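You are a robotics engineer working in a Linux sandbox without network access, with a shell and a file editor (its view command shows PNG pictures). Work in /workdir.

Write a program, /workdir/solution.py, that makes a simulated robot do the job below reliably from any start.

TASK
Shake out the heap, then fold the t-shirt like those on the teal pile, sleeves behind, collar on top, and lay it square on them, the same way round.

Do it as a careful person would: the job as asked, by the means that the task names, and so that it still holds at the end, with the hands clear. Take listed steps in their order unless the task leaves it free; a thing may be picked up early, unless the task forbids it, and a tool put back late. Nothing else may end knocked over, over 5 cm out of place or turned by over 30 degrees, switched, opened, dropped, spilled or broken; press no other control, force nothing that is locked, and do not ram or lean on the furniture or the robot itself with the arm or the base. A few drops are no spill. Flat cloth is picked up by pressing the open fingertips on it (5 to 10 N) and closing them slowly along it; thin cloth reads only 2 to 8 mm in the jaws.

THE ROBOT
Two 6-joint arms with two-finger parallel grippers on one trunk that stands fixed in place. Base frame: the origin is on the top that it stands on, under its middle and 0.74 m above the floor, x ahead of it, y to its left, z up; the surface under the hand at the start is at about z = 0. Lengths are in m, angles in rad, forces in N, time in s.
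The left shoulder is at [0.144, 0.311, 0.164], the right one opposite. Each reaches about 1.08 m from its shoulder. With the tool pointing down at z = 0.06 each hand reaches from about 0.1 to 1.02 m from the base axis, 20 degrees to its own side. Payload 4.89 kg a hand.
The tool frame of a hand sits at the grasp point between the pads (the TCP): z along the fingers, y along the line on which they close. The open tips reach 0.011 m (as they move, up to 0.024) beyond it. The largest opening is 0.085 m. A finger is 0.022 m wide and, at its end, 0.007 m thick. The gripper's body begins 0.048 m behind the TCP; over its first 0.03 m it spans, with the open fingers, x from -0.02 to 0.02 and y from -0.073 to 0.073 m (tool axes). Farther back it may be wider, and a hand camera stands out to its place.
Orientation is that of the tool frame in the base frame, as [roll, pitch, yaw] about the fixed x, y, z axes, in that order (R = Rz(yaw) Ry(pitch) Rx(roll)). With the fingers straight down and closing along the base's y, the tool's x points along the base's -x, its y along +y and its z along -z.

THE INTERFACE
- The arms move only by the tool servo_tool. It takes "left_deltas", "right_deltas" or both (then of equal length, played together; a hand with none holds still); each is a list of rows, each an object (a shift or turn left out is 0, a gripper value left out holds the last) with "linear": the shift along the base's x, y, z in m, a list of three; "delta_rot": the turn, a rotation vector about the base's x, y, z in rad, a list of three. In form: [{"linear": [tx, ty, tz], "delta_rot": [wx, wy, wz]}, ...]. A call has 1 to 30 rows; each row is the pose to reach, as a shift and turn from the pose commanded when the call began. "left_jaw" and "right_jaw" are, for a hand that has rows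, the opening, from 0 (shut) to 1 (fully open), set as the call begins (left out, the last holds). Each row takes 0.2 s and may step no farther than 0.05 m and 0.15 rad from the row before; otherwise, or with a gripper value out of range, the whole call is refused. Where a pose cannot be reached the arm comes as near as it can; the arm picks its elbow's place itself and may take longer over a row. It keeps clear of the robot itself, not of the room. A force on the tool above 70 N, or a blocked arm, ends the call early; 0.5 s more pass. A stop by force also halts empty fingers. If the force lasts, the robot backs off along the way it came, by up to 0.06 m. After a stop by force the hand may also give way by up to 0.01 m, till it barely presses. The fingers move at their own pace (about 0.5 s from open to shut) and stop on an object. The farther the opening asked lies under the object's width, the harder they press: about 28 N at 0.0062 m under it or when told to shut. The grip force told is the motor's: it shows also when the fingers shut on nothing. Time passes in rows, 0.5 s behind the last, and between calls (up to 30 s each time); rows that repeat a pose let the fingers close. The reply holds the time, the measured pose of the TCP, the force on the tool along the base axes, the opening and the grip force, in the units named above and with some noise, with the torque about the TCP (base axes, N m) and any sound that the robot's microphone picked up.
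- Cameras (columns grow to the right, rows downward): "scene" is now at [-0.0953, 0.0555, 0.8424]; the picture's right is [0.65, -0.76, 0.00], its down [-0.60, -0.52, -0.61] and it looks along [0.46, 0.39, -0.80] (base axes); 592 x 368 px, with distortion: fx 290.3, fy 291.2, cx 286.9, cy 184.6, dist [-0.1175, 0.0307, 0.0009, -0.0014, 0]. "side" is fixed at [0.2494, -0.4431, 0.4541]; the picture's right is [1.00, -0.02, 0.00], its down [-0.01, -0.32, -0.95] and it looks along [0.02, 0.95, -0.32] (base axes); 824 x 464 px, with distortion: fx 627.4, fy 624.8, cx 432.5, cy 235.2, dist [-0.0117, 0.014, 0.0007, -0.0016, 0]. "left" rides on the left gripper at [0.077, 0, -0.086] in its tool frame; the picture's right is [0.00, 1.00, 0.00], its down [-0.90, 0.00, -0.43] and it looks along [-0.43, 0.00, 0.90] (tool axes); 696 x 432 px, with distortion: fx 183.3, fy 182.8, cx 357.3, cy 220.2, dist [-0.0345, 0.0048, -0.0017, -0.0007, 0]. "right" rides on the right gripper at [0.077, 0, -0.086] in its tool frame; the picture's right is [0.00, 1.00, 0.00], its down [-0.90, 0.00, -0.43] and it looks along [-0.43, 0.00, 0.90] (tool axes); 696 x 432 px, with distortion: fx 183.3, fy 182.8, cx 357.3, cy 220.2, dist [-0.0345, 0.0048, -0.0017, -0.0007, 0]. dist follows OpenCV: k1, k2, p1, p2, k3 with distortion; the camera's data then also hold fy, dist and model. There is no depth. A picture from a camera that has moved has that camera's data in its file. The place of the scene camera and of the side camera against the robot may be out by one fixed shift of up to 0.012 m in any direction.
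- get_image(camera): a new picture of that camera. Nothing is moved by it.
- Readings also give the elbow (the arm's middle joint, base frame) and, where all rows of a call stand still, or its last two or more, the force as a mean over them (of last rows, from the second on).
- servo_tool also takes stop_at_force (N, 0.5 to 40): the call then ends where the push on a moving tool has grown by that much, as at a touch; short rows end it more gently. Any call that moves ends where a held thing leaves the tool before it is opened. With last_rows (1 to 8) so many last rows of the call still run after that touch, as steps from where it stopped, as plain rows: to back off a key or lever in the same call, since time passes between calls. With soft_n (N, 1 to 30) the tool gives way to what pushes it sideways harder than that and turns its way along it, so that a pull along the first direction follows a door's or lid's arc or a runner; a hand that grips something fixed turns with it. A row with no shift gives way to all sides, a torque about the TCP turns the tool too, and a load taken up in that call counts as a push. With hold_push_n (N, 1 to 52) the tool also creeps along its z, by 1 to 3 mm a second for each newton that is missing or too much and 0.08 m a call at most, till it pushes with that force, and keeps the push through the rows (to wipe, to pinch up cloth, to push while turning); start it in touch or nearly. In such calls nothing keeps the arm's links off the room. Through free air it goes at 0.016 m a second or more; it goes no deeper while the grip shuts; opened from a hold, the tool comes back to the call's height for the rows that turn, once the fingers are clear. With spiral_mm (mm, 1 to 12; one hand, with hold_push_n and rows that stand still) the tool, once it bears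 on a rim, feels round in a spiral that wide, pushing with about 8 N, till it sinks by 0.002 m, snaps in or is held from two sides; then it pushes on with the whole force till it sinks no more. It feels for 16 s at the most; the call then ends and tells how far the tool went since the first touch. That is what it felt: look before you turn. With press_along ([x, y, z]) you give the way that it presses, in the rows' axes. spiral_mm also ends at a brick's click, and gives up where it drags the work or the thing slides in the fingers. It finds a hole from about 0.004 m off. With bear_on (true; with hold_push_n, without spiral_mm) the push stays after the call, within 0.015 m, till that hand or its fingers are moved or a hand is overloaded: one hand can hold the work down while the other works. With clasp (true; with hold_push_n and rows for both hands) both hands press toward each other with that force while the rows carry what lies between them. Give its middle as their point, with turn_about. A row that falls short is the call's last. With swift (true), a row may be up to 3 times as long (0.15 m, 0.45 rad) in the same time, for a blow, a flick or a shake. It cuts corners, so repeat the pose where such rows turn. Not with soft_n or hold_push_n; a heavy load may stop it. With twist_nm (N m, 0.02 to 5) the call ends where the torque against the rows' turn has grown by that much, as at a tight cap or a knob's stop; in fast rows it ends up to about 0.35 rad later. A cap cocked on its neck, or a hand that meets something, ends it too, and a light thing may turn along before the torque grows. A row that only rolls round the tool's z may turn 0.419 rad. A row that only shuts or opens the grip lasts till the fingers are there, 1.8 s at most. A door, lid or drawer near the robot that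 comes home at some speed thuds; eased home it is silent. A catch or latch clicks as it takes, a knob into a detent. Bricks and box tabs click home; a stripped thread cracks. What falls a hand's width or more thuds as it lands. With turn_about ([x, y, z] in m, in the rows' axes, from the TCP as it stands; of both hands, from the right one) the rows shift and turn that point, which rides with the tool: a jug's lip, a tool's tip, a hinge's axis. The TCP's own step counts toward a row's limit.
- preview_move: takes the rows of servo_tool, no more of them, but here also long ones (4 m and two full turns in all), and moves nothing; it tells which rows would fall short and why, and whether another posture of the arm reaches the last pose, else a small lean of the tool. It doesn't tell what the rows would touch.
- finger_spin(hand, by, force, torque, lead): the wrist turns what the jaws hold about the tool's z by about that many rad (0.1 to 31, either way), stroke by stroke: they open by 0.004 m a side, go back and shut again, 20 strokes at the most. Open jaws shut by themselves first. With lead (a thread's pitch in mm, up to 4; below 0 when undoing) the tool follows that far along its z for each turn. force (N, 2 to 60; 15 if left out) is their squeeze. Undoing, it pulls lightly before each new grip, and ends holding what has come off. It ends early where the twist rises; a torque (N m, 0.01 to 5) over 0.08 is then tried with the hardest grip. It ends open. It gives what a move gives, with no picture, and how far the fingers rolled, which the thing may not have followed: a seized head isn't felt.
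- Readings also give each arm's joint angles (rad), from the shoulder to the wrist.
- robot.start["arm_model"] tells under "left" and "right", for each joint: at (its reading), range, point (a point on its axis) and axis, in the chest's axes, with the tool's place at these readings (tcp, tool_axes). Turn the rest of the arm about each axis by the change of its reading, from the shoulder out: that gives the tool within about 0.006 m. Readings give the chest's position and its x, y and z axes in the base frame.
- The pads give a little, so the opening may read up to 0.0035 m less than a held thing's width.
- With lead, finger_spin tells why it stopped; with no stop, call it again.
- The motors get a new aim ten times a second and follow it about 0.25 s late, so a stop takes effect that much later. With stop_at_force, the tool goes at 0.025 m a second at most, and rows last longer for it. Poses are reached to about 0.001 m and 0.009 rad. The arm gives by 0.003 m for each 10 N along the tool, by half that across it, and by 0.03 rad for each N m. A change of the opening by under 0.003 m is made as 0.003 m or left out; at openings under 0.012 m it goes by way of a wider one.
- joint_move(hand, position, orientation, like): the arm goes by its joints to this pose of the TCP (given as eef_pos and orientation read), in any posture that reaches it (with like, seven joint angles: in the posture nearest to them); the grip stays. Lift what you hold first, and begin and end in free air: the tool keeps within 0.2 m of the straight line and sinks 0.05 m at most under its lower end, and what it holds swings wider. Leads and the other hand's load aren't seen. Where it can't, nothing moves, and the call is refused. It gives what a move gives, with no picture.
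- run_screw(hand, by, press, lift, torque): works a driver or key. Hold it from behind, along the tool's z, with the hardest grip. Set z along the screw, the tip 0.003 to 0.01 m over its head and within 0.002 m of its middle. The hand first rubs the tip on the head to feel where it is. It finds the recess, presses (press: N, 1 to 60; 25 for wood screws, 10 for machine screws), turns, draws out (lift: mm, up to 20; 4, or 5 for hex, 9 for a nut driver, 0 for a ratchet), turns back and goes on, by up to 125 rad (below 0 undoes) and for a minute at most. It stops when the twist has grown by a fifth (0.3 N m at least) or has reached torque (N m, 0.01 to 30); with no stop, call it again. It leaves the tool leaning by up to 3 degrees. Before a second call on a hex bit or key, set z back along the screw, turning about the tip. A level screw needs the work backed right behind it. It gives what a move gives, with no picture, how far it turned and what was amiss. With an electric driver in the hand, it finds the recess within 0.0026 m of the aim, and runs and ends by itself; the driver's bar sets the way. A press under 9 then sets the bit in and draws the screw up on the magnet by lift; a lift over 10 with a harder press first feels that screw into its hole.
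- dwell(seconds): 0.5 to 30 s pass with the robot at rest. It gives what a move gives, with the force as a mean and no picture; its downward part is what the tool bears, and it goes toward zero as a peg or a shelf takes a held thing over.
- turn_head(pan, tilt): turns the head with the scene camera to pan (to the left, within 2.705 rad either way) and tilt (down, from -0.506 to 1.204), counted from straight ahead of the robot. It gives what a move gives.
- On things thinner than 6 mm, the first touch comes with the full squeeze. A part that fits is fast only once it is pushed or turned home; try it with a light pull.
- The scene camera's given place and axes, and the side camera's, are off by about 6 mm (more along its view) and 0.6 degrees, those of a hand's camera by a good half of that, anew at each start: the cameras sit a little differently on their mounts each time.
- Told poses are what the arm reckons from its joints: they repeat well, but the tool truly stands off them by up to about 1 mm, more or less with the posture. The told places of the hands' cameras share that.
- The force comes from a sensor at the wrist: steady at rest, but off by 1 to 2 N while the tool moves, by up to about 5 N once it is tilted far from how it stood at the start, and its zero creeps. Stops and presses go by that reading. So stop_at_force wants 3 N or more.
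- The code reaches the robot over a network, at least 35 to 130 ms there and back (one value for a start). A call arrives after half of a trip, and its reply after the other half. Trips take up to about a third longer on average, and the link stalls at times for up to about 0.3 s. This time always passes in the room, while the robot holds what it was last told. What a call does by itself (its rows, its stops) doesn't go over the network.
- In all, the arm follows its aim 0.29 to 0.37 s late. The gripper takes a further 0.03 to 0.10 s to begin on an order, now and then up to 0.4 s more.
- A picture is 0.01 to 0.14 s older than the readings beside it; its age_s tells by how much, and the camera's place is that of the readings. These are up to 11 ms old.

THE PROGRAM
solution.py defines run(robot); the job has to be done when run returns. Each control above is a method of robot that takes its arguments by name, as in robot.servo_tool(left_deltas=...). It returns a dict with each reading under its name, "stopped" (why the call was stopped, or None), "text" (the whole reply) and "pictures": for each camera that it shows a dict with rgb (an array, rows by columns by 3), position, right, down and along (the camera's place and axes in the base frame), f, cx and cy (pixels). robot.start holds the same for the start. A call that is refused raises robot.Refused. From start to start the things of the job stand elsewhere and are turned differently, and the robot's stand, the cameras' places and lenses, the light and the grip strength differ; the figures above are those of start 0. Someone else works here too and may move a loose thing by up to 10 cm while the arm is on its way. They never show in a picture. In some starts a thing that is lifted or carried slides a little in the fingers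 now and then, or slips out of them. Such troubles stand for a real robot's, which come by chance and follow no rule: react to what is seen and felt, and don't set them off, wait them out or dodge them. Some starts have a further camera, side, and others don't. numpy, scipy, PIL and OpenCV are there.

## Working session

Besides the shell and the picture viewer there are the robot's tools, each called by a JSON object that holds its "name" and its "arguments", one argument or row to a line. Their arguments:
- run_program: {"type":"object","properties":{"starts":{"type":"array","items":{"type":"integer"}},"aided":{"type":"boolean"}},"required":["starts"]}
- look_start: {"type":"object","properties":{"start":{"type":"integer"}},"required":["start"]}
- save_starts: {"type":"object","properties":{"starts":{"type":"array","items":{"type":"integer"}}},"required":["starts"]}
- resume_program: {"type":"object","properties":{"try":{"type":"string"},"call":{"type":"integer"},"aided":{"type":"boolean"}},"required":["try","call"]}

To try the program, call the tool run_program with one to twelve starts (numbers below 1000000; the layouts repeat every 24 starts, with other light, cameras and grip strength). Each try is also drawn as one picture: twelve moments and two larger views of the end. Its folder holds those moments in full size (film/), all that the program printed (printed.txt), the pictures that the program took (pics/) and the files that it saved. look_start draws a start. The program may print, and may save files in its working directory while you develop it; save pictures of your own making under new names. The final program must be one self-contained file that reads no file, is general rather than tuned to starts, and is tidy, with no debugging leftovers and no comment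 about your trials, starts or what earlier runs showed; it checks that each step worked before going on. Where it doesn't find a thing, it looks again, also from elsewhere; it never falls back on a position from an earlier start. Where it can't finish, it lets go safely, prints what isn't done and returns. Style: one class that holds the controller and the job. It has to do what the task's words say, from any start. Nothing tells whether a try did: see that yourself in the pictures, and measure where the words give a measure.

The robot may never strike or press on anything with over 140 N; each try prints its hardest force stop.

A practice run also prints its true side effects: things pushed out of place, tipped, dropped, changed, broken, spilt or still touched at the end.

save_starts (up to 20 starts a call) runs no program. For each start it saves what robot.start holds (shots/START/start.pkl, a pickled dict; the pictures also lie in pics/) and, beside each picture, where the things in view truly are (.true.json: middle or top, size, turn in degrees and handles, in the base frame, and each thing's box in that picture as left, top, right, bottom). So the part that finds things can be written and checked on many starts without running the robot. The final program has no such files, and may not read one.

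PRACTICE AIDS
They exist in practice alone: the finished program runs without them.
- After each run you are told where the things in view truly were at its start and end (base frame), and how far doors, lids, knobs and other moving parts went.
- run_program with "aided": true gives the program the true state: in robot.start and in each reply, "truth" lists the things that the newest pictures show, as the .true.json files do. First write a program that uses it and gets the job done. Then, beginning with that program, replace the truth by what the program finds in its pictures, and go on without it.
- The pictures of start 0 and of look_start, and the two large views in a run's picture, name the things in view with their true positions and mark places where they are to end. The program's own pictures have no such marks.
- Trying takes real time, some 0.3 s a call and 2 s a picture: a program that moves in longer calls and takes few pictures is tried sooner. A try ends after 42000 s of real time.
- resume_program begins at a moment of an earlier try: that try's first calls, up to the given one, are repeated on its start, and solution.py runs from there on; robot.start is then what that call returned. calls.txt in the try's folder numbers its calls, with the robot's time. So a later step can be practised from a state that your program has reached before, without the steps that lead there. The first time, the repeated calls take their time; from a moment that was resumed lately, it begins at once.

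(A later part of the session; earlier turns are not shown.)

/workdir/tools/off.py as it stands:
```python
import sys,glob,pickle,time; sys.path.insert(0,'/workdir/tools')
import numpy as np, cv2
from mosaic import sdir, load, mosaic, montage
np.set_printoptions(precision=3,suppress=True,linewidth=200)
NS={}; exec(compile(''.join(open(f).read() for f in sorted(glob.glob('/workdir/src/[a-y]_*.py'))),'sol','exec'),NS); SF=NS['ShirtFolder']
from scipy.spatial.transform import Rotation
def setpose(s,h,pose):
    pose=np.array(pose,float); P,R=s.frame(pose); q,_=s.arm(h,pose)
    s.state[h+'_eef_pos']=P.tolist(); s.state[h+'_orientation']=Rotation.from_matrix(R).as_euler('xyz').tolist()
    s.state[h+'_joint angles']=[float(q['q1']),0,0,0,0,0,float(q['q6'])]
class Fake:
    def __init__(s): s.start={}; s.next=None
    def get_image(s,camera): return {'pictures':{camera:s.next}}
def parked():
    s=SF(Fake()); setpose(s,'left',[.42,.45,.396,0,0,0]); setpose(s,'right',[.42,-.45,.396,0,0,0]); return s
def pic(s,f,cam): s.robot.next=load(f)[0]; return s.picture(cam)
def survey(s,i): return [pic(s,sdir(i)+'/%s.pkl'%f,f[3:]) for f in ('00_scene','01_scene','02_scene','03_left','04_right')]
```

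```bash
cd /workdir && cat src/e_job.py src/z_dev.py src/zz_var.py
```

```text
    # ---------------------------------------------------------------- the job

    def look_round(self):
        """Pictures of the whole table from the head, with the arms out of the way."""
        self.travel({hand: np.array([0.42, 0.45 * SIDE[hand], 0.4, 0, 0, 0]) for hand in HANDS})
        pictures = []
        for pan in np.array([0.9, 0, -0.9]) * np.copysign(1, self.state["head pan, tilt"][0]):
            self.call("turn_head", pan=float(pan), tilt=1.1)
            pictures.append(self.picture("scene"))
        self.call("turn_head", pan=0.0, tilt=1.05)
        return pictures

    def survey(self):
        """Finds the table, the pile and the heap, and chooses where to fold."""
        pictures = self.look_round()
        self.table = self.find_table(pictures)
        things = self.find_things(pictures + [self.picture(hand) for hand in HANDS])
        if len(things) < 2:
            raise RuntimeError("the heap and the pile were not both found")
        self.calibrate(things[0])
        self.shirt, self.place = (things[1], self.pile["heading"] + np.pi), self.folding_place()

    def find_pile(self, centre):
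        """Measures the pile from above, unless its print shows that it has not moved; gives the hand that saw it."""
        for height in (0.36, 0.46, 0.54):
            hand = self.look(centre, centre + self.ring((0.08, 0.42 * height), 16), height)
            picture, top = self.picture(hand), self.pile["top"] if self.pile else 0.04
            pile = self.pile if self.pile and self.shows_print(picture, top, 0.005) else self.measure_pile(picture, centre, top)
            if pile:
                self.pile = pile
                return hand
        raise RuntimeError("the pile could not be made out")

    def calibrate(self, centre):
        """Looks at the pile from several sides with both hands, to learn its height and how the cameras sit."""
        for _ in range(2):
            first = self.find_pile(centre)
            centre, views = self.pile["centre"], [(first, self.pile["picture"])]
            for hand, count in ((first, 2), (OTHER[first], 3)):
                yaws = [self.pose(hand)[3]] if hand == first else []
                for shift in self.ring((0.1,), count)[1:]:
                    self.look(centre + shift, centre + self.ring((0.06, 0.12), 8), 0.36, 0.15, [hand], yaws)
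                    yaws.append(self.pose(hand)[3])
                    views.append((hand, self.picture(hand)))
            fit = self.fit_mounts(views)
            if fit:
                self.mounts, top = fit
                self.pile = self.measure_pile(self.remount(views[0][1], self.mounts[first]), centre, top) or self.pile
                return

    def see_shirt(self, size, height, z=0.004):
        """Looks down on the shirt, expected within a box of that size; again where a part is out of sight."""
        spots = np.array([(a, b) for a in np.linspace(-0.5, 0.5, 5) for b in np.linspace(-0.5, 0.5, 5) if abs(a * b) < 0.2])
        centre, pictures = self.shirt[0], []
        spots = spots * size @ self.axes(self.shirt[1])
        for attempt in range(3):
            pictures.append(self.picture(self.look(centre, centre + spots, height + 0.03 * attempt, 0.15)))
            shape = self.outline(pictures, centre, z)
            if not shape:
                things = [thing for thing in self.find_things(self.look_round()) if self.to_box(thing, self.pile) > 0]
                centre = things[0] if things else self.pile["centre"]
            elif len(shape["cut"]) > 20 and attempt < 2:
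                centre = shape["points"].mean(0)
                spots = shape["cut"][::len(shape["cut"]) // 12] - centre
            else:
                return shape
        raise RuntimeError("the shirt was not found")

    def take(self, plan, shape):
        """Pinches the cloth as a plan begins."""
        cost, paths = plan
        if cost > 80:
            raise RuntimeError("the cloth lies out of the hands' reach")
        middle = shape["points"].mean(0)
        self.travel({hand: path[0] for hand, path in paths.items()}, dict.fromkeys(HANDS, 0.7))
        self.paths = paths
        self.pinch({hand: path[1] for hand, path in paths.items()},
                   {hand: self.unit(self.angle(middle - path[1, :2])) for hand, path in paths.items()})

    def shake_out(self, shape, corners, hang, level=0.0):
        """Takes the shirt by two corners, shakes it open and lays it down with its free end trailing."""
        corners = sorted(corners, key=lambda corner: corner[0] @ self.unit(self.shirt[1] + np.pi / 2))
        plan = partial(self.plan_shake, corners, level, hang)
        place = self.staging_place(plan, hang[1], self.angle(corners[0][0] - corners[1][0]) + np.pi / 2)
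        self.take(plan(place), shape)
        self.carry(2, -7)
        self.shirt = place
        self.draw_taut(-8)
        jerk = np.r_[-0.04 * self.unit(place[1]), -0.06, 0, 0, 0]
        self.play({hand: [path[-7] + k * jerk for k in (1, 1, 0, 0) * 3 + (0, 0)] for hand, path in self.paths.items()},
                  step=0.1, swift=True)
        self.carry(-6, -2)
        self.release()

    def turn_over(self, shape, outward):
        """Takes the shirt by its hem and lays it flat on its other face: at the folding place, if that is its front."""
        for _ in range(2):
            points = np.array([point for point, _ in self.find_corners(shape, outward)])
            outward = self.angle(points[0] - points[1]) - np.pi / 2
        plan, place = partial(self.plan_hem, points, outward), self.place
        if shape["print"] < 0.0012 or plan(place)[0] > 30:
            place = self.staging_place(plan, BY_CORNERS[1], outward + np.pi)
        self.take(plan(place), shape)
        self.carry(2, -2)
        self.shirt = place
        self.release()

    def lies_ready(self, shape, heading):
        """Whether the shirt lies on its front at the folding place, its trunk flat and both sleeves out."""
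        astray = np.linalg.norm(shape["points"].mean(0) - self.place[0]) + 0.3 * abs(self.wrap(heading - self.place[1]))
        if astray > 0.2 or shape["print"] > 0.0007 or np.ptp(shape["points"] @ self.unit(heading)) < 0.38:
            return False
        middle, heading, length = self.centre_line(shape, heading)
        amiss, sleeve = self.flatness(shape, middle - length / 2 * self.unit(heading), heading)
        return amiss < 0.003 and sleeve > 0.18

    def spread_out(self):
        """Shakes and turns the shirt until it lies ready to be folded; gives its outline."""
        shakes = 0
        for attempt in range(12):
            shape = self.see_shirt(*(((0.5, 0.54), 0.49) if attempt else ((0.32, 0.32), 0.42)))
            heading, likeness = self.find_hem(shape, self.shirt[1])
            if likeness < 0.945:
                corners, hang = (self.find_corners(shape, self.shirt[1]), BY_CORNERS) if shakes % 2 else (self.find_cuffs(shape), BY_CUFFS)
                self.shake_out(shape, corners, hang)
                shakes += 1
            elif not self.lies_ready(shape, heading):
                self.turn_over(shape, heading)
            else:
                self.shirt = self.centre_line(shape, heading)[:2]
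                return shape
        raise RuntimeError("the shirt could not be laid flat")

    def fold_side(self, sign):
        """Folds a side with its sleeve over the back: the first from the spread shirt, the second in line with the first."""
        shape = self.spread_out() if sign > 0 else self.see_shirt((0.48, 0.5), 0.47)
        (middle, heading), widths = self.shirt, self.pile["size"][1] - SPRING
        points = np.array([self.outermost(shape, heading + sign * (np.pi / 2 + 0.25), 0.017),
                           self.outermost(shape, heading + sign * np.pi / 4)])
        edge = widths / 2
        if sign < 0:
            self.expect(shape, heading, (0.39, 0.26), (0.47, 0.385), "the first side is not folded in")
            edge = self.fold_edge(shape, middle, heading, (points - middle) @ self.unit(heading))
        self.take(self.plan_side(points, middle, heading, sign, DRAG[sign] + widths - edge), shape)
        self.carry(2, -2)
        self.release()

    def expect(self, shape, heading, least, most, trouble):
        """Makes sure that an outline measures as it should along a heading and across it."""
        size = np.ptp(shape["points"] @ self.axes(heading).T, axis=0)
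        if (size < least).any() or (size > most).any():
            raise RuntimeError(trouble)

    def halve(self):
        """Folds the hem over onto the shoulders."""
        shape = self.see_shirt((0.5, 0.26), 0.44, 0.008)
        strip, (length, width) = self.fit_box(shape["points"], self.shirt[1], (0.15, 0.9)), self.pile["size"]
        self.expect(shape, strip["heading"], (0.39, width - 0.035), (0.47, width + 0.035), "the sides are not folded in")
        points, ahead = self.find_end(shape, strip), self.unit(strip["heading"])
        fold = strip["centre"] + (length + 0.015 - strip["size"][0] / 2) * ahead
        self.take(self.plan_halve(points, strip["heading"] + np.pi, 2 * (points[0] - fold) @ ahead), shape)
        self.carry(2, -2)
        self.release()
        self.shirt = fold - length / 2 * ahead, strip["heading"]

    def stack(self):
        """Lays the packet on the pile, collar over collar."""
        self.find_pile(self.pile["centre"])
        shape = self.see_shirt((0.3, 0.26), 0.38, 0.012)
        packet = self.fit_box(shape["points"], self.shirt[1], (0.25, 0.88))
        self.expect(shape, packet["heading"], self.pile["size"] - 0.04, self.pile["size"] + 0.04, "the shirt is not folded to size")
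        self.take(self.plan_stack(self.find_end(shape, packet), packet["heading"] + np.pi), shape)
        hang = -1 - len(LAY_BY_FOLD)
        self.carry(2, hang)
        self.call("dwell", seconds=0.5)
        self.shirt = self.pile["centre"], self.pile["heading"] + np.pi
        self.carry(hang, -2)
        self.release(0.35)

    def see_top(self):
        """Looks down on the pile with the shirt on it; gives the picture and their outline."""
        centre = self.pile["centre"]
        picture = self.picture(self.look(centre, centre + self.ring((0.07, 0.13, 0.17), 12), 0.38))
        grid, colours, seen = self.plan_view(picture, centre, 0.3, self.pile["top"] + PACKET / 2)
        blobs = self.blobs(grid, ndimage.binary_opening(self.teal(colours, seen)), 0.02)
        if not blobs:
            raise RuntimeError("the pile could not be made out")
        return picture, self.shape(grid, ndimage.binary_fill_holes(blobs[0]))

    def check(self):
        """Makes sure that the shirt keeps to the pile's edges and shows its print where the pile did."""
        picture, shape = self.see_top()
        if self.to_box(shape["points"], self.pile).max() > 0.021:
            raise RuntimeError("the shirt sticks out over the pile")
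        if not self.shows_print(picture, self.pile["top"] + PACKET, 0.025):
            raise RuntimeError("the shirt does not lie smooth and square on the pile")

    def take_off(self):
        """Takes the shirt off the pile by its shoulders, if it lies there, and shakes it out."""
        if self.to_box(self.shirt[0], self.pile) < 0:
            picture, shape = self.see_top()
            if not self.outline([picture], self.pile["centre"], 0.004):
                corners = [(point, self.pile["heading"]) for point in self.find_end(shape, self.pile)]
                self.shake_out(shape, corners, BY_SHOULDERS, self.pile["top"] + 0.008)

    def attempt(self, *steps):
        """Takes steps in turn, each a second time if it fails; gives the trouble that remains, if any."""
        for step in steps:
            for last in (False, True):
                try:
                    step()
                    break
                except (RuntimeError, ValueError, IndexError, self.robot.Refused) as trouble:
                    self.let_go()
                    if last:
                        return trouble
        return None

    def do_job(self):
        trouble = self.attempt(self.survey)
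        if not trouble:
            for _ in range(4):
                trouble = self.attempt(self.take_off, partial(self.fold_side, 1), partial(self.fold_side, -1),
                                       self.halve, self.stack, self.check)
                if not trouble:
                    return
        print("The shirt is not neatly folded on the pile:", trouble)


def run(robot):
    ShirtFolder(robot).do_job()


import os, pickle, time, traceback, builtins, copy
np.set_printoptions(precision=3, suppress=True, linewidth=200)
_log = None
def log(*a):
    global _log
    _log = _log or open('log.txt', 'a')
    builtins.print(*a, file=_log, flush=True)
class Enough(Exception): pass
class Dev(ShirtFolder):
    step = 'start'; count = 0; extra = True; last = None
    def call(self, name, **k):
        t = time.time(); r = super().call(name, **k); L = self.state
        n = max([len(v) for kk, v in k.items() if kk.endswith('deltas')] + [0])
        log('   ', name, n, 't', L['t'], 'real %.0f' % (time.time() - t), *[x for h in HANDS for x in (h[0].upper(), self.pose(h), L[h + '_ft_force'], L[h + '_grip_width'])], r.get('stopped') or '')
        return r
    def save(self, p, name):
        f = '%02d_%s_%s.pkl' % (self.count, self.step, name); p['pile'] = self.pile and {k: v for k, v in self.pile.items() if k != 'picture'}; pickle.dump((p, None), open(f, 'wb')); self.count += 1; return f
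    def picture(self, cam):
        p = super().picture(cam); self.last = (p, self.save(p, 'look' if cam != 'scene' else 'scene')); return p
    def snap(self, name, cams):
        for cam in cams:
            if self.extra and cam in self.robot.start['pictures']: self.save(ShirtFolder.picture(self, cam), name + cam[:2])
    def take(self, plan, shape):
        cost, paths = plan
        p, f = self.last; p['marks'] = [(k, path[i, :2]) for path in paths.values() for k, i in ((0, 1), (1, -3))]; pickle.dump((p, None), open(f, 'wb'))
        log('PLAN', self.step, 'cost %.1f' % cost, 'apart %.3f' % self.apart(*[self.arm(h, paths[h])[1] for h in HANDS]).min() if len(paths) == 2 else '')
        for h, p in paths.items(): log('PLAN  ', h, 'slack %.3f' % self.slack(h, p)[0].min(), p[1], p[-3], 'spin %.0f leans %.2f %.2f' % (np.degrees(p[-3, 3] - p[1, 3]), np.linalg.norm(p[1, 4:]), np.linalg.norm(p[-3, 4:])))
        super().take(plan, shape); log('PINCH', self.step, [self.state[h + '_grip_width'] for h in HANDS])
    def carry(self, first, last):
        if self.step == 'stack' and last == -2:
            self.snap('hang', ('side', 'scene', 'left', 'right'))
        super().carry(first, last)
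    def release(self, *a):
        if self.step in ('stack', 'turn_over'): self.snap('down', ('side', 'scene'))
        super().release(*a)
    def fit_mounts(self, views):
        r = super().fit_mounts(views); log('MOUNTS', r and ({k: 1000 * v for k, v in r[0].items()}, r[1]), [self.find_print(p, self.pile['top'])[2] for _, p in views]); return r
    def see_top(self):
        picture, shape = r = super().see_top(); spots, found, scores = self.find_print(picture, self.pile['top'] + PACKET); d = (found - spots) @ self.axes(self.pile['heading']).T
        log('CHECK', self.state['t'], 'over %.3f' % self.to_box(shape['points'], self.pile).max(), 'along', d[:, 0], 'left', d[:, 1], 'scores', scores); self.snap('end', ('side', 'scene')); return r
    def best_place(self, *a):
        t = time.time(); r = super().best_place(*a); log('PLACE' if self.step == 'survey' else 'STAGE', r[0], '%.2f' % r[1], 'cpu %.0f' % (time.time() - t)); return r
    def expect(self, shape, heading, *a):
        log('SIZE', self.step, np.ptp(shape['points'] @ self.axes(heading).T, axis=0)); super().expect(shape, heading, *a)
    def centre_line(self, *a):
        r = super().centre_line(*a); log('FLAT', r); return r
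    def flatness(self, *a):
        r = super().flatness(*a); log('AMISS', r); return r
    def find_hem(self, shape, *a):
        r = super().find_hem(shape, *a); log('HEM', np.array(r), 'print %.4f cut %.2f area %.3f length %.3f' % (shape['print'], len(shape['cut']) * CELL, len(shape['points']) * CELL ** 2, np.ptp(shape['points'] @ self.unit(r[0])))); return r
    def fit_box(self, *a):
        r = super().fit_box(*a); log('BOX', self.step, r['centre'], '%.3f' % r['heading'], r['size']); return r
def _stage(name):
    f = getattr(ShirtFolder, name)
    def g(self, *a, **k):
        if self.state['t'] > LIMIT.get(name, 1e9): raise Enough(name)
        old = self.step; self.step = name; log('STEP', name, self.state['t'], a if len(str(a)) < 300 else '')
        try: r = f(self, *a, **k)
        except RuntimeError as e: log('FAIL', name, self.state['t'], e); raise
        except (ValueError, IndexError, self.robot.Refused) as e: log('FAIL', name, self.state['t'], traceback.format_exc()); raise
        finally: self.step = old
        log('DONE', name, self.state['t'], [self.pile[k] for k in ('centre', 'heading', 'size', 'top')] if name in ('survey', 'stack') else ''); return r
    setattr(Dev, name, g)
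for _n in ('survey', 'spread_out', 'shake_out', 'turn_over', 'fold_side', 'halve', 'stack', 'check', 'take_off', 'let_go'): _stage(_n)
def run(robot):
    try: variant(int(os.getcwd().split('start')[-1]))
    except ValueError: LIMIT.clear()
    try: Dev(robot).do_job()
    except Enough as e: log('ENOUGH', e); print('practice limit at', e)
    except Exception: log(traceback.format_exc()); print(traceback.format_exc())
LIMIT = {'shake_out': 130, 'turn_over': 170}
def variant(n):
    global UNROLL
    UNROLL = (0.07, -0.007) if n % 24 in (0, 3, 5, 8, 17, 21) else (0.045, -0.004)
    log('VARIANT', UNROLL)
```

```bash
cd /workdir; ls; ls tools; ls tries 2>/dev/null | tail
```

```text
old
pics
runs
shots
solution.py
src
start0
tools
view
allplans.sh
base.py
bundle.py
calib.py
calib2.py
calib3.py
cam.py
down.py
e25.py
e25b.py
ed.py
exp1.py
exp2.py
exp3.py
exp_head.py
fin.py
grid.py
hang.py
hemtest.py
kin.py
last.sh
layouts.pkl
mk.sh
mock.py
mont.py
mosaic.py
off.py
ov.py
places.py
plans.py
py
show.py
sides.py
stackplan.py
t1.py
tables.pkl
v.py
zoom.py
```

```bash
cd /workdir && cat tools/fin.py tools/v.py tools/mock.py tools/mk.sh tools/sides.py tools/ed.py tools/py
```

```text
"""fin.py run [starts]: last check picture in the pile's frame, collar up, with the pile's outline and 1.5 cm beyond"""
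from off import *
import os
from scipy import ndimage
s=parked(); ims=[];lab=[]; W=int(os.environ.get('W',400)); R=0.17
ds=sorted(glob.glob('/workdir/runs/'+sys.argv[1]+'*'),key=lambda d:int(d.split('start')[1]))
if len(sys.argv)>2: ds=[d for d in ds if d.split('start')[1] in sys.argv[2].split(',')]
for d in ds:
    fs=sorted(glob.glob(d+'/[0-9][0-9]_check_look.pkl'))
    for f in (fs if os.environ.get('ALL') else fs[-1:]):
        p=load(f)[0]; P=p['pile']; ax=s.axes(P['heading']); t=np.linspace(R,-R,W)
        loc=np.stack(np.meshgrid(t,t,indexing='ij'),-1); pts=np.concatenate([P['centre']+loc@ax,np.full((W,W,1),P['top']+0.008)],-1)
        u,v,ins=s.project(p,pts); col=cv2.remap(p['rgb'].astype('f4'),u.astype('f4'),v.astype('f4'),cv2.INTER_CUBIC)
        m=s.teal(col,ins); lb,n=ndimage.label(m); m=ndimage.binary_fill_holes(lb==np.bincount(lb[lb>0]).argmax()); q=loc[m]
        im=np.ascontiguousarray(np.clip(col*110/np.median(col[m][:,1]),0,255).astype('u1')[...,::-1])
        px=lambda a,b:(int((R-b)*W/2/R),int((R-a)*W/2/R))
        h=np.array([0.222,0.18])/2
        for e,c in ((0,(0,255,255)),(0.015,(0,0,255))): cv2.rectangle(im,px(*(h+e)),px(*-(h+e)),c,1)
        cv2.line(im,px(R,0),px(R-0.04,0),(0,0,255))
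        over=1000*np.r_[q[:,0].max()-h[0],-q[:,0].min()-h[0],q[:,1].max()-h[1],-q[:,1].min()-h[1]]
        txt='top %.0f bot %.0f L %.0f R %.0f'%tuple(over); print(d.split('start')[1],txt,'cam h %.2f off %.2f'%(p['position'][2],np.linalg.norm(p['position'][:2]-P['centre'])))
        cv2.putText(im,txt,(4,W-6),0,0.5,(0,0,200)); ims.append(im); lab.append(d.split('start')[1])
cv2.imwrite('/workdir/view/a.png',montage(ims,int(os.environ.get('C',4)),W,lab))
"""v.py run starts width cols spec... ; spec = glob prefix (after NN_), optional #k for kth match; look pictures drawn as plan views (prefix r: raw)"""
from off import *
import os
s=parked()
def view(f,W,mode):
    p=load(f)[0]
    if mode=='r' or 'screens' not in p or 'scene' in f:
        im=p['rgb'][...,::-1]
        if mode=='c':
            h,w=im.shape[:2]; im=im[int(h*.25):int(h*.9),int(w*.25):int(w*.75)]
        return np.clip(im*1.3,0,255).astype('u1')
    eye=p['position']; c=eye[:2]+p['along'][:2]*0
    g,col,seen=s.plan_view(p,c,0.6,0.004,0.01); t=s.teal(col,seen); b=s.blobs(g,t,0.005)
    if b: c=min((g[x].mean(0) for x in b[:2]),key=lambda q:np.linalg.norm(q-c))
    R=float(os.environ.get('R',0.32)); g,col,seen=s.plan_view(p,c,R,float(os.environ.get('Z',0.004)),2*R/W)
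    im=np.ascontiguousarray(np.clip(col*float(os.environ.get('G',1.5)),0,255).astype('u1')[::-1,::-1,::-1])
    px=lambda q:(int((c[1]+R-q[1])*W/2/R),int((c[0]+R-q[0])*W/2/R))
    for x in np.arange(-.3,1,.1):
        for y in np.arange(-.9,1,.1): cv2.circle(im,px((x,y)),1,(0,0,255),-1)
    cv2.putText(im,'c %.2f %.2f'%tuple(c),(2,W-4),0,0.4,(0,255,255))
    for k,q in p.get('marks',[]): cv2.drawMarker(im,px(q),(0,255,255) if k else (255,0,255),0,8)
    return im
run,starts,W,C=sys.argv[1],sys.argv[2],int(sys.argv[3]),int(sys.argv[4]); ims=[];lab=[]
ds=sorted(glob.glob('/workdir/runs/'+run+'*'),key=lambda d:int(d.split('start')[1]))
if starts!='all': ds=[d for n in starts.split(',') for d in ds if d.split('start')[1]==n]
for d in ds:
    for sp in sys.argv[5:]:
        mode,sp=sp.split(':') if ':' in sp else ('t',sp); sp,k=sp.split('#') if '#' in sp else (sp,'0')
        fs=sorted(glob.glob(d+'/[0-9][0-9]_'+sp+'*.pkl'))
        for f in (fs if k=='*' else fs[int(k):][:1] or [None]):
            if f is None and os.environ.get('SKIP'): continue
            ims.append(view(f,W,mode) if f else np.zeros((10,W,3),'u1')); lab.append(d.split('start')[1]+' '+(os.path.basename(f)[:-4] if f else ''))
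cv2.imwrite('/workdir/view/'+os.environ.get('O','a')+'.png',montage(ims,C,W,lab))
"""kinematic mock: no cloth physics; the shirt's outline is scripted by stage"""
from off import *
import os
src=''.join(open(f).read() for f in sorted(glob.glob('/workdir/src/*.py'))); G={}; exec(compile(src,'solution','exec'),G); open('/tmp/sol.py','w').write(src)
L=pickle.load(open('/workdir/tools/layouts.pkl','rb'))
class Mock:
    class Refused(Exception): pass
    def __init__(m,i):
        m.i=i; m.start=pickle.load(open('/workdir/shots/%d/start.pkl'%i,'rb')); m.s=s=SF(m); s.state=dict(m.start); s.table=L[i]['table']; s.pile=L[i]['pile']; m.worst={}; m.n=0; m.rel=[]; rg=np.random.default_rng(i); m.err={h:rg.normal(size=6)*[.0035,.0035,.005,.006,.006,.006] for h in ('left','right')}; G['log']('TRUE',{k:1000*v for k,v in m.err.items()},L[i]['pile']['centre'],L[i]['pile']['heading'])
        c=L[i]['cuffs']; a=s.angle(c[1]-c[0]); m.poly=c.mean(0)+np.array([(-.125,.012),(-.08,-.05),(-.04,-.09),(.04,-.09),(.085,-.04),(.126,0),(.085,.04),(.04,.09),(-.04,.09),(-.07,.05)])@s.axes(a); m.print=None
    def reply(m): return dict(m.s.state,stopped=None)
    def turn_head(m,pan,tilt): m.s.state['head pan, tilt']=[pan,tilt]; m.s.state['t']+=1.3; return m.reply()
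    def dwell(m,seconds): m.s.state['t']+=seconds; return m.reply()
    def servo_tool(m,**k):
        s=m.s; P={}; n=0
        for h in ('left','right'):
            rows=k.get(h+'_deltas')
            if rows is None: continue
            assert 0<len(rows)<=30 and n in(0,len(rows)); n=len(rows)
            p0,R0=s.frame(s.pose(h)); pl,Rl=p0,R0; P[h]=[]; f=3 if k.get('swift') else 1
            for r in rows:
                p=p0+r.get('linear',[0,0,0]); R=Rotation.from_rotvec(r.get('delta_rot',[0,0,0])).as_matrix()@R0
                assert np.linalg.norm(p-pl)<=0.05*f and Rotation.from_matrix(R@Rl.T).magnitude()<=0.15*f,(p-pl,Rotation.from_matrix(R@Rl.T).magnitude())
                pl,Rl=p,R; s.state[h+'_eef_pos']=p.tolist(); s.state[h+'_orientation']=Rotation.from_matrix(R).as_euler('xyz').tolist(); q=s.pose(h); setpose(s,h,q); P[h].append(q)
            if h+'_jaw' in k:
                was=s.state[h+'_grip_width']; s.state[h+'_grip_width']=max(0.085*k[h+'_jaw'],0.004)
                if was<0.005 and k[h+'_jaw']>0: m.rel.append(P[h][0][:2])
                if k[h+'_jaw']==0: m.got=np.array([s.pose(x)[:2] for x in ('left','right')])
        sp={}
        for h in ('left','right'):
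            sl,sp[h]=s.slack(h,np.array(P.get(h,[s.pose(h)]*n))); key=(m.job.step,'free' if k.get('swift') else 'work'); m.worst[key]=min(m.worst.get(key,1),sl.min())
            if sl.min()<-0.008: G['log']('NEG',h,np.round(sl,3),P.get(h,[0]*n)[sl.argmin()])
        ap=s.apart(sp['left'],sp['right']); m.worst[key]=min(m.worst[key],ap.min())
        if ap.min()<-0.008: G['log']('NEG apart',np.round(ap,3))
        if m.job.paths: m.job.lastpaths=m.job.paths
        span=np.linalg.norm((s.pose('left')-s.pose('right'))[:2]); pull=3*(span>(0.39 if m.n==0 else 0.125 if m.n==6 else 0.235))*s.unit(s.angle(s.pose('left')-s.pose('right')))
        s.state['left_ft_force']=np.r_[-pull,0].round(1).tolist(); s.state['right_ft_force']=np.r_[pull,0].round(1).tolist()
        if m.rel: m.released(np.array(m.rel)); m.rel=[]
        s.state['t']=round(s.state['t']+0.2*n+0.6+(0.6 if 'hold_push_n' in k else 0),1); return m.reply()
    def released(m,p):
        s=m.s; m.n+=1; c=p.mean(0); a=s.angle(p[0]-p[-1])-np.pi/2; sym=lambda h:np.vstack([h,np.array(h)[::-1]*[1,-1]])
        if m.n==1: a=m.job.shirt[1]+np.pi
        if m.n==1: m.poly=c+sym([(-.31,.157),(-.07,.157),(-.05,.22),(.015,.25)])@s.axes(a); m.print=c-0.05*s.unit(a)
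        if m.n==2: a=a+np.pi*(np.cos(a-m.job.place[1])<0); m.c,m.a=c-0.2*s.unit(a),a; m.half=np.array([(0.22,0.157),(-0.04,0.157),(-0.03,0.215),(-0.11,0.26),(-0.21,0.058),(-0.22,0.05),(-0.212,0)]); m.poly=m.c+sym(m.half)@s.axes(a); m.print=None
        strip=np.array([(.22,.08),(-.2,.08),(-.21,.058),(-.22,.05),(-.212,0)])
        if m.n==3:
            sg=np.sign((m.got.mean(0)-m.c)@s.axes(m.a)[1]); m.poly=m.c+np.vstack([strip,m.half[::-1]*[1,-1]])*[1,sg]@s.axes(m.a)
        if m.n==4: m.poly=m.c+sym(strip)@s.axes(m.a)
        if m.n==5:
            sg=np.sign((c-m.c)@s.unit(m.a)); m.poly=m.c+sym([(.245,0),(.25,.05),(.225,.085),(.025,.085)])@s.axes(m.a)*sg; m.print=m.c+0.1*s.unit(m.a)*sg
        if m.n==6: m.poly=None
        if m.n>=7:
            P=m.job.lastpaths; a=s.angle((P['left'][-3]+P['right'][-3]-P['left'][-7]-P['right'][-7])[:2]); m.poly=c+sym([(-.4,.11),(-.1,.12),(-.05,.15),(.025,.08)])@s.axes(a); m.print=None
    def get_image(m,camera):
        s=m.s
        if camera in('scene','side'):
            k=int(round(s.state['head pan, tilt'][0]/0.9))+1; return {'pictures':{camera:load(sdir(m.i)+'/%02d_scene.pkl'%k)[0]}}
        l=s.lens(camera); P,R=s.frame(s.pose(camera)); p=dict(l,position=P+R@l['position'],**{k:R@l[k] for k in('right','down','along')})
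        im=np.full(l['rgb'].shape,150,'u1'); told=p; p=s.remount(p,m.err[camera])
        def draw(poly,z,col):
            poly=np.vstack([np.linspace(a,b,12) for a,b in zip(poly,np.roll(poly,-1,0))]); u,v,ok=s.project(p,np.c_[poly,np.full(len(poly),z)])
            if ok.sum()>2: cv2.fillPoly(im,[np.round(np.c_[u,v][ok]*16).astype('i4')],col,cv2.LINE_AA,4)
        star=np.array([(0.045 if k%2 else 0.025)*s.unit(k*np.pi/6) for k in range(12)])
        if m.poly is not None: draw(m.poly,0.004,(45,110,100))
        if m.poly is not None and m.print is not None: draw(m.print+star,0.004,(160,160,160))
        q=s.pile; draw(q['centre']+q['size']/2*np.array([(1,1),(1,-1),(-1,-1),(-1,1)])@s.axes(q['heading']),0.038,(45,110,100)); [draw(q['centre']+(o+k*star)@s.axes(q['heading']),0.038,(160,160,160)) for o,k in (((-.03,0),1),((-.085,.05),.5),((-.085,-.05),.5),((-.01,.06),.25),((-.01,-.06),.25))]
        told['rgb']=im; return {'pictures':{camera:told}}
if __name__=='__main__':
    for i in map(int,sys.argv[1:]):
        d='/tmp/mock_start%d'%i; os.system('rm -rf %s; mkdir %s'%(d,d)); os.chdir(d); G['_log']=None; G['variant'](i); G['LIMIT'].clear(); t=time.time()
        m=Mock(i); m.job=G['Dev'](m); m.job.extra=False; m.job.do_job()
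        print(i,'t',m.s.state['t'],'cpu %.0f'%(time.time()-t),'released',m.n,{k:round(float(v),3) for k,v in m.worst.items() if v<-0.002},flush=True)
export OMP_NUM_THREADS=1 OPENBLAS_NUM_THREADS=1; cd /workdir
a=(); b=(); i=0; for s in "$@"; do if ((i++%2)); then a+=($s); else b+=($s); fi; done
tools/py tools/mock.py ${a[@]} & tools/py tools/mock.py ${b[@]}; wait
for s in "$@"; do echo == $s $(grep -E "PLACE" /tmp/mock_start$s/log.txt | sed 's/np.float64//;s/array//')  $(grep -E "PLAN [a-z]" /tmp/mock_start$s/log.txt | awk '{print $4}');  grep -E "NEG|FAIL" /tmp/mock_start$s/log.txt | cut -c1-200; done
"""sides.py run: outlines flat / after fold 1 / after fold 2 in the flat shirt's frame, collar up"""
from off import *
import re,os
s=parked(); ims=[];lab=[]; K=900
for d in sorted(glob.glob('/workdir/runs/'+sys.argv[1]+'*'),key=lambda d:int(d.split('start')[1])):
    t=open(d+'/log.txt').read(); m=re.findall(r'FLAT \(array\(\[ *(\S+) *, *(\S+) *\]\), np.float64\((\S+)\), np.float64\((\S+)\)\)',t)
    if not m: continue
    x,y,h,Ln=map(float,m[-1]); ax=s.axes(h); neck=np.array([x,y])-Ln/2*s.unit(h); s.table=[(np.array([1.,0]),9,False)]
    g=lambda n:sorted(glob.glob(d+'/[0-9][0-9]_'+n+'.pkl'))
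    fs=[f[-1] for f in (g('spread_out_look'),g("fold_side*_look"),g('halve_look') or g('stack_look'),g('halve_look') and g('stack_look')) if f]
    im=np.zeros((520,520,3),'u1'); px=lambda P:np.round(np.c_[260+K*((P-neck)@ax.T)[:,1],40+K*((P-neck)@ax.T)[:,0]]).astype('i4')
    for v in (-.095,0,.095): cv2.line(im,(int(260+K*v),0),(int(260+K*v),520),(70,70,70))
    for v in (0,.235): cv2.line(im,(0,int(40+K*v)),(520,int(40+K*v)),(70,70,70))
    o=d.split('start')[1]
    for f,col in zip(fs,((255,255,255),(0,255,255),(0,0,255),(0,255,0))):
        p=load(f)[0]; s.pile=p['pile']; sh=s.outline([p],np.array([x,y]),0.006)
        if not sh: continue
        for q in px(sh['points'][sh['depth']<0.002]): cv2.circle(im,tuple(map(int,q)),1,col,-1)
        for k,q in p.get('marks',[]): cv2.drawMarker(im,tuple(map(int,px(q[None])[0])),col,1 if k else 0,12,2)
        loc=(sh['points']-neck)@ax.T
        if col==(0,0,255): o+=' '+' '.join('%4.0f/%4.0f'%tuple(1000*np.percentile(loc[abs(loc[:,0]-st)<0.004,1],(100,0))) for st in (.06,.12,.18,.24,.32,.37))
    print(o); ims.append(im); lab.append(d.split('start')[1])
cv2.imwrite('/workdir/view/a.png',montage(ims,4 if len(ims)>9 else 3,480,lab))
def sub(f,a,b):
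    f='/workdir/src/'+f; t=open(f).read(); assert t.count(a)==1,(f,a,t.count(a)); open(f,'w').write(t.replace(a,b))
def cut(f,start,end,new):
    f='/workdir/src/'+f; t=open(f).read(); i=t.index(start); j=t.index(end,i) if end else len(t); open(f,'w').write(t[:i]+new+t[j:])
#!/bin/bash
PYTHONPATH=/workdir/tools:$PYTHONPATH exec python3 "$@"
```

```bash
cd /workdir
cp -r src old/src026b; W=470 C=4 tools/py tools/fin.py 026; ls runs | tail -13; ls runs/026*1008
```

```text
1008 top 1 bot 2 L 14 R 23 cam h 0.38 off 0.00
1011 top -4 bot 5 L 6 R 18 cam h 0.38 off 0.00
1012 top -4 bot 14 L 32 R 4 cam h 0.38 off 0.00
1015 top 4 bot 6 L 23 R 3 cam h 0.38 off 0.00
1016 top -3 bot 5 L 15 R 10 cam h 0.38 off 0.01
1017 top 1 bot 7 L 5 R 4 cam h 0.38 off 0.00
1027 top 9 bot 5 L 17 R -4 cam h 0.38 off 0.00
1028 top -1 bot 5 L 6 R 25 cam h 0.37 off 0.01
1029 top -1 bot 10 L 21 R 10 cam h 0.39 off 0.00
1031 top 2 bot 10 L 0 R 24 cam h 0.38 off 0.00
025_start9
026_start1008
026_start1011
026_start1012
026_start1013
026_start1015
026_start1016
026_start1017
026_start1025
026_start1027
026_start1028
026_start1029
026_start1031
00_survey_scene.pkl
01_survey_scene.pkl
02_survey_scene.pkl
03_survey_look.pkl
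04_survey_look.pkl
05_survey_look.pkl
06_survey_look.pkl
07_survey_look.pkl
08_survey_look.pkl
09_survey_look.pkl
10_survey_look.pkl
11_spread_out_look.pkl
12_spread_out_look.pkl
13_spread_out_look.pkl
14_turn_over_downsi.pkl
15_turn_over_downsc.pkl
16_spread_out_look.pkl
17_spread_out_look.pkl
18_fold_side_look.pkl
19_halve_look.pkl
20_halve_look.pkl
21_halve_look.pkl
22_stack_look.pkl
23_stack_look.pkl
24_stack_hangsi.pkl
25_stack_hangsc.pkl
26_stack_hangle.pkl
27_stack_hangri.pkl
28_stack_downsi.pkl
29_stack_downsc.pkl
30_check_look.pkl
31_check_endsi.pkl
32_check_endsc.pkl
33_check_look.pkl
34_check_endsi.pkl
35_check_endsc.pkl
36_take_off_look.pkl
37_take_off_endsi.pkl
38_take_off_endsc.pkl
calls.txt
film
film.png
log.txt
pics
printed.txt
solution.py
```

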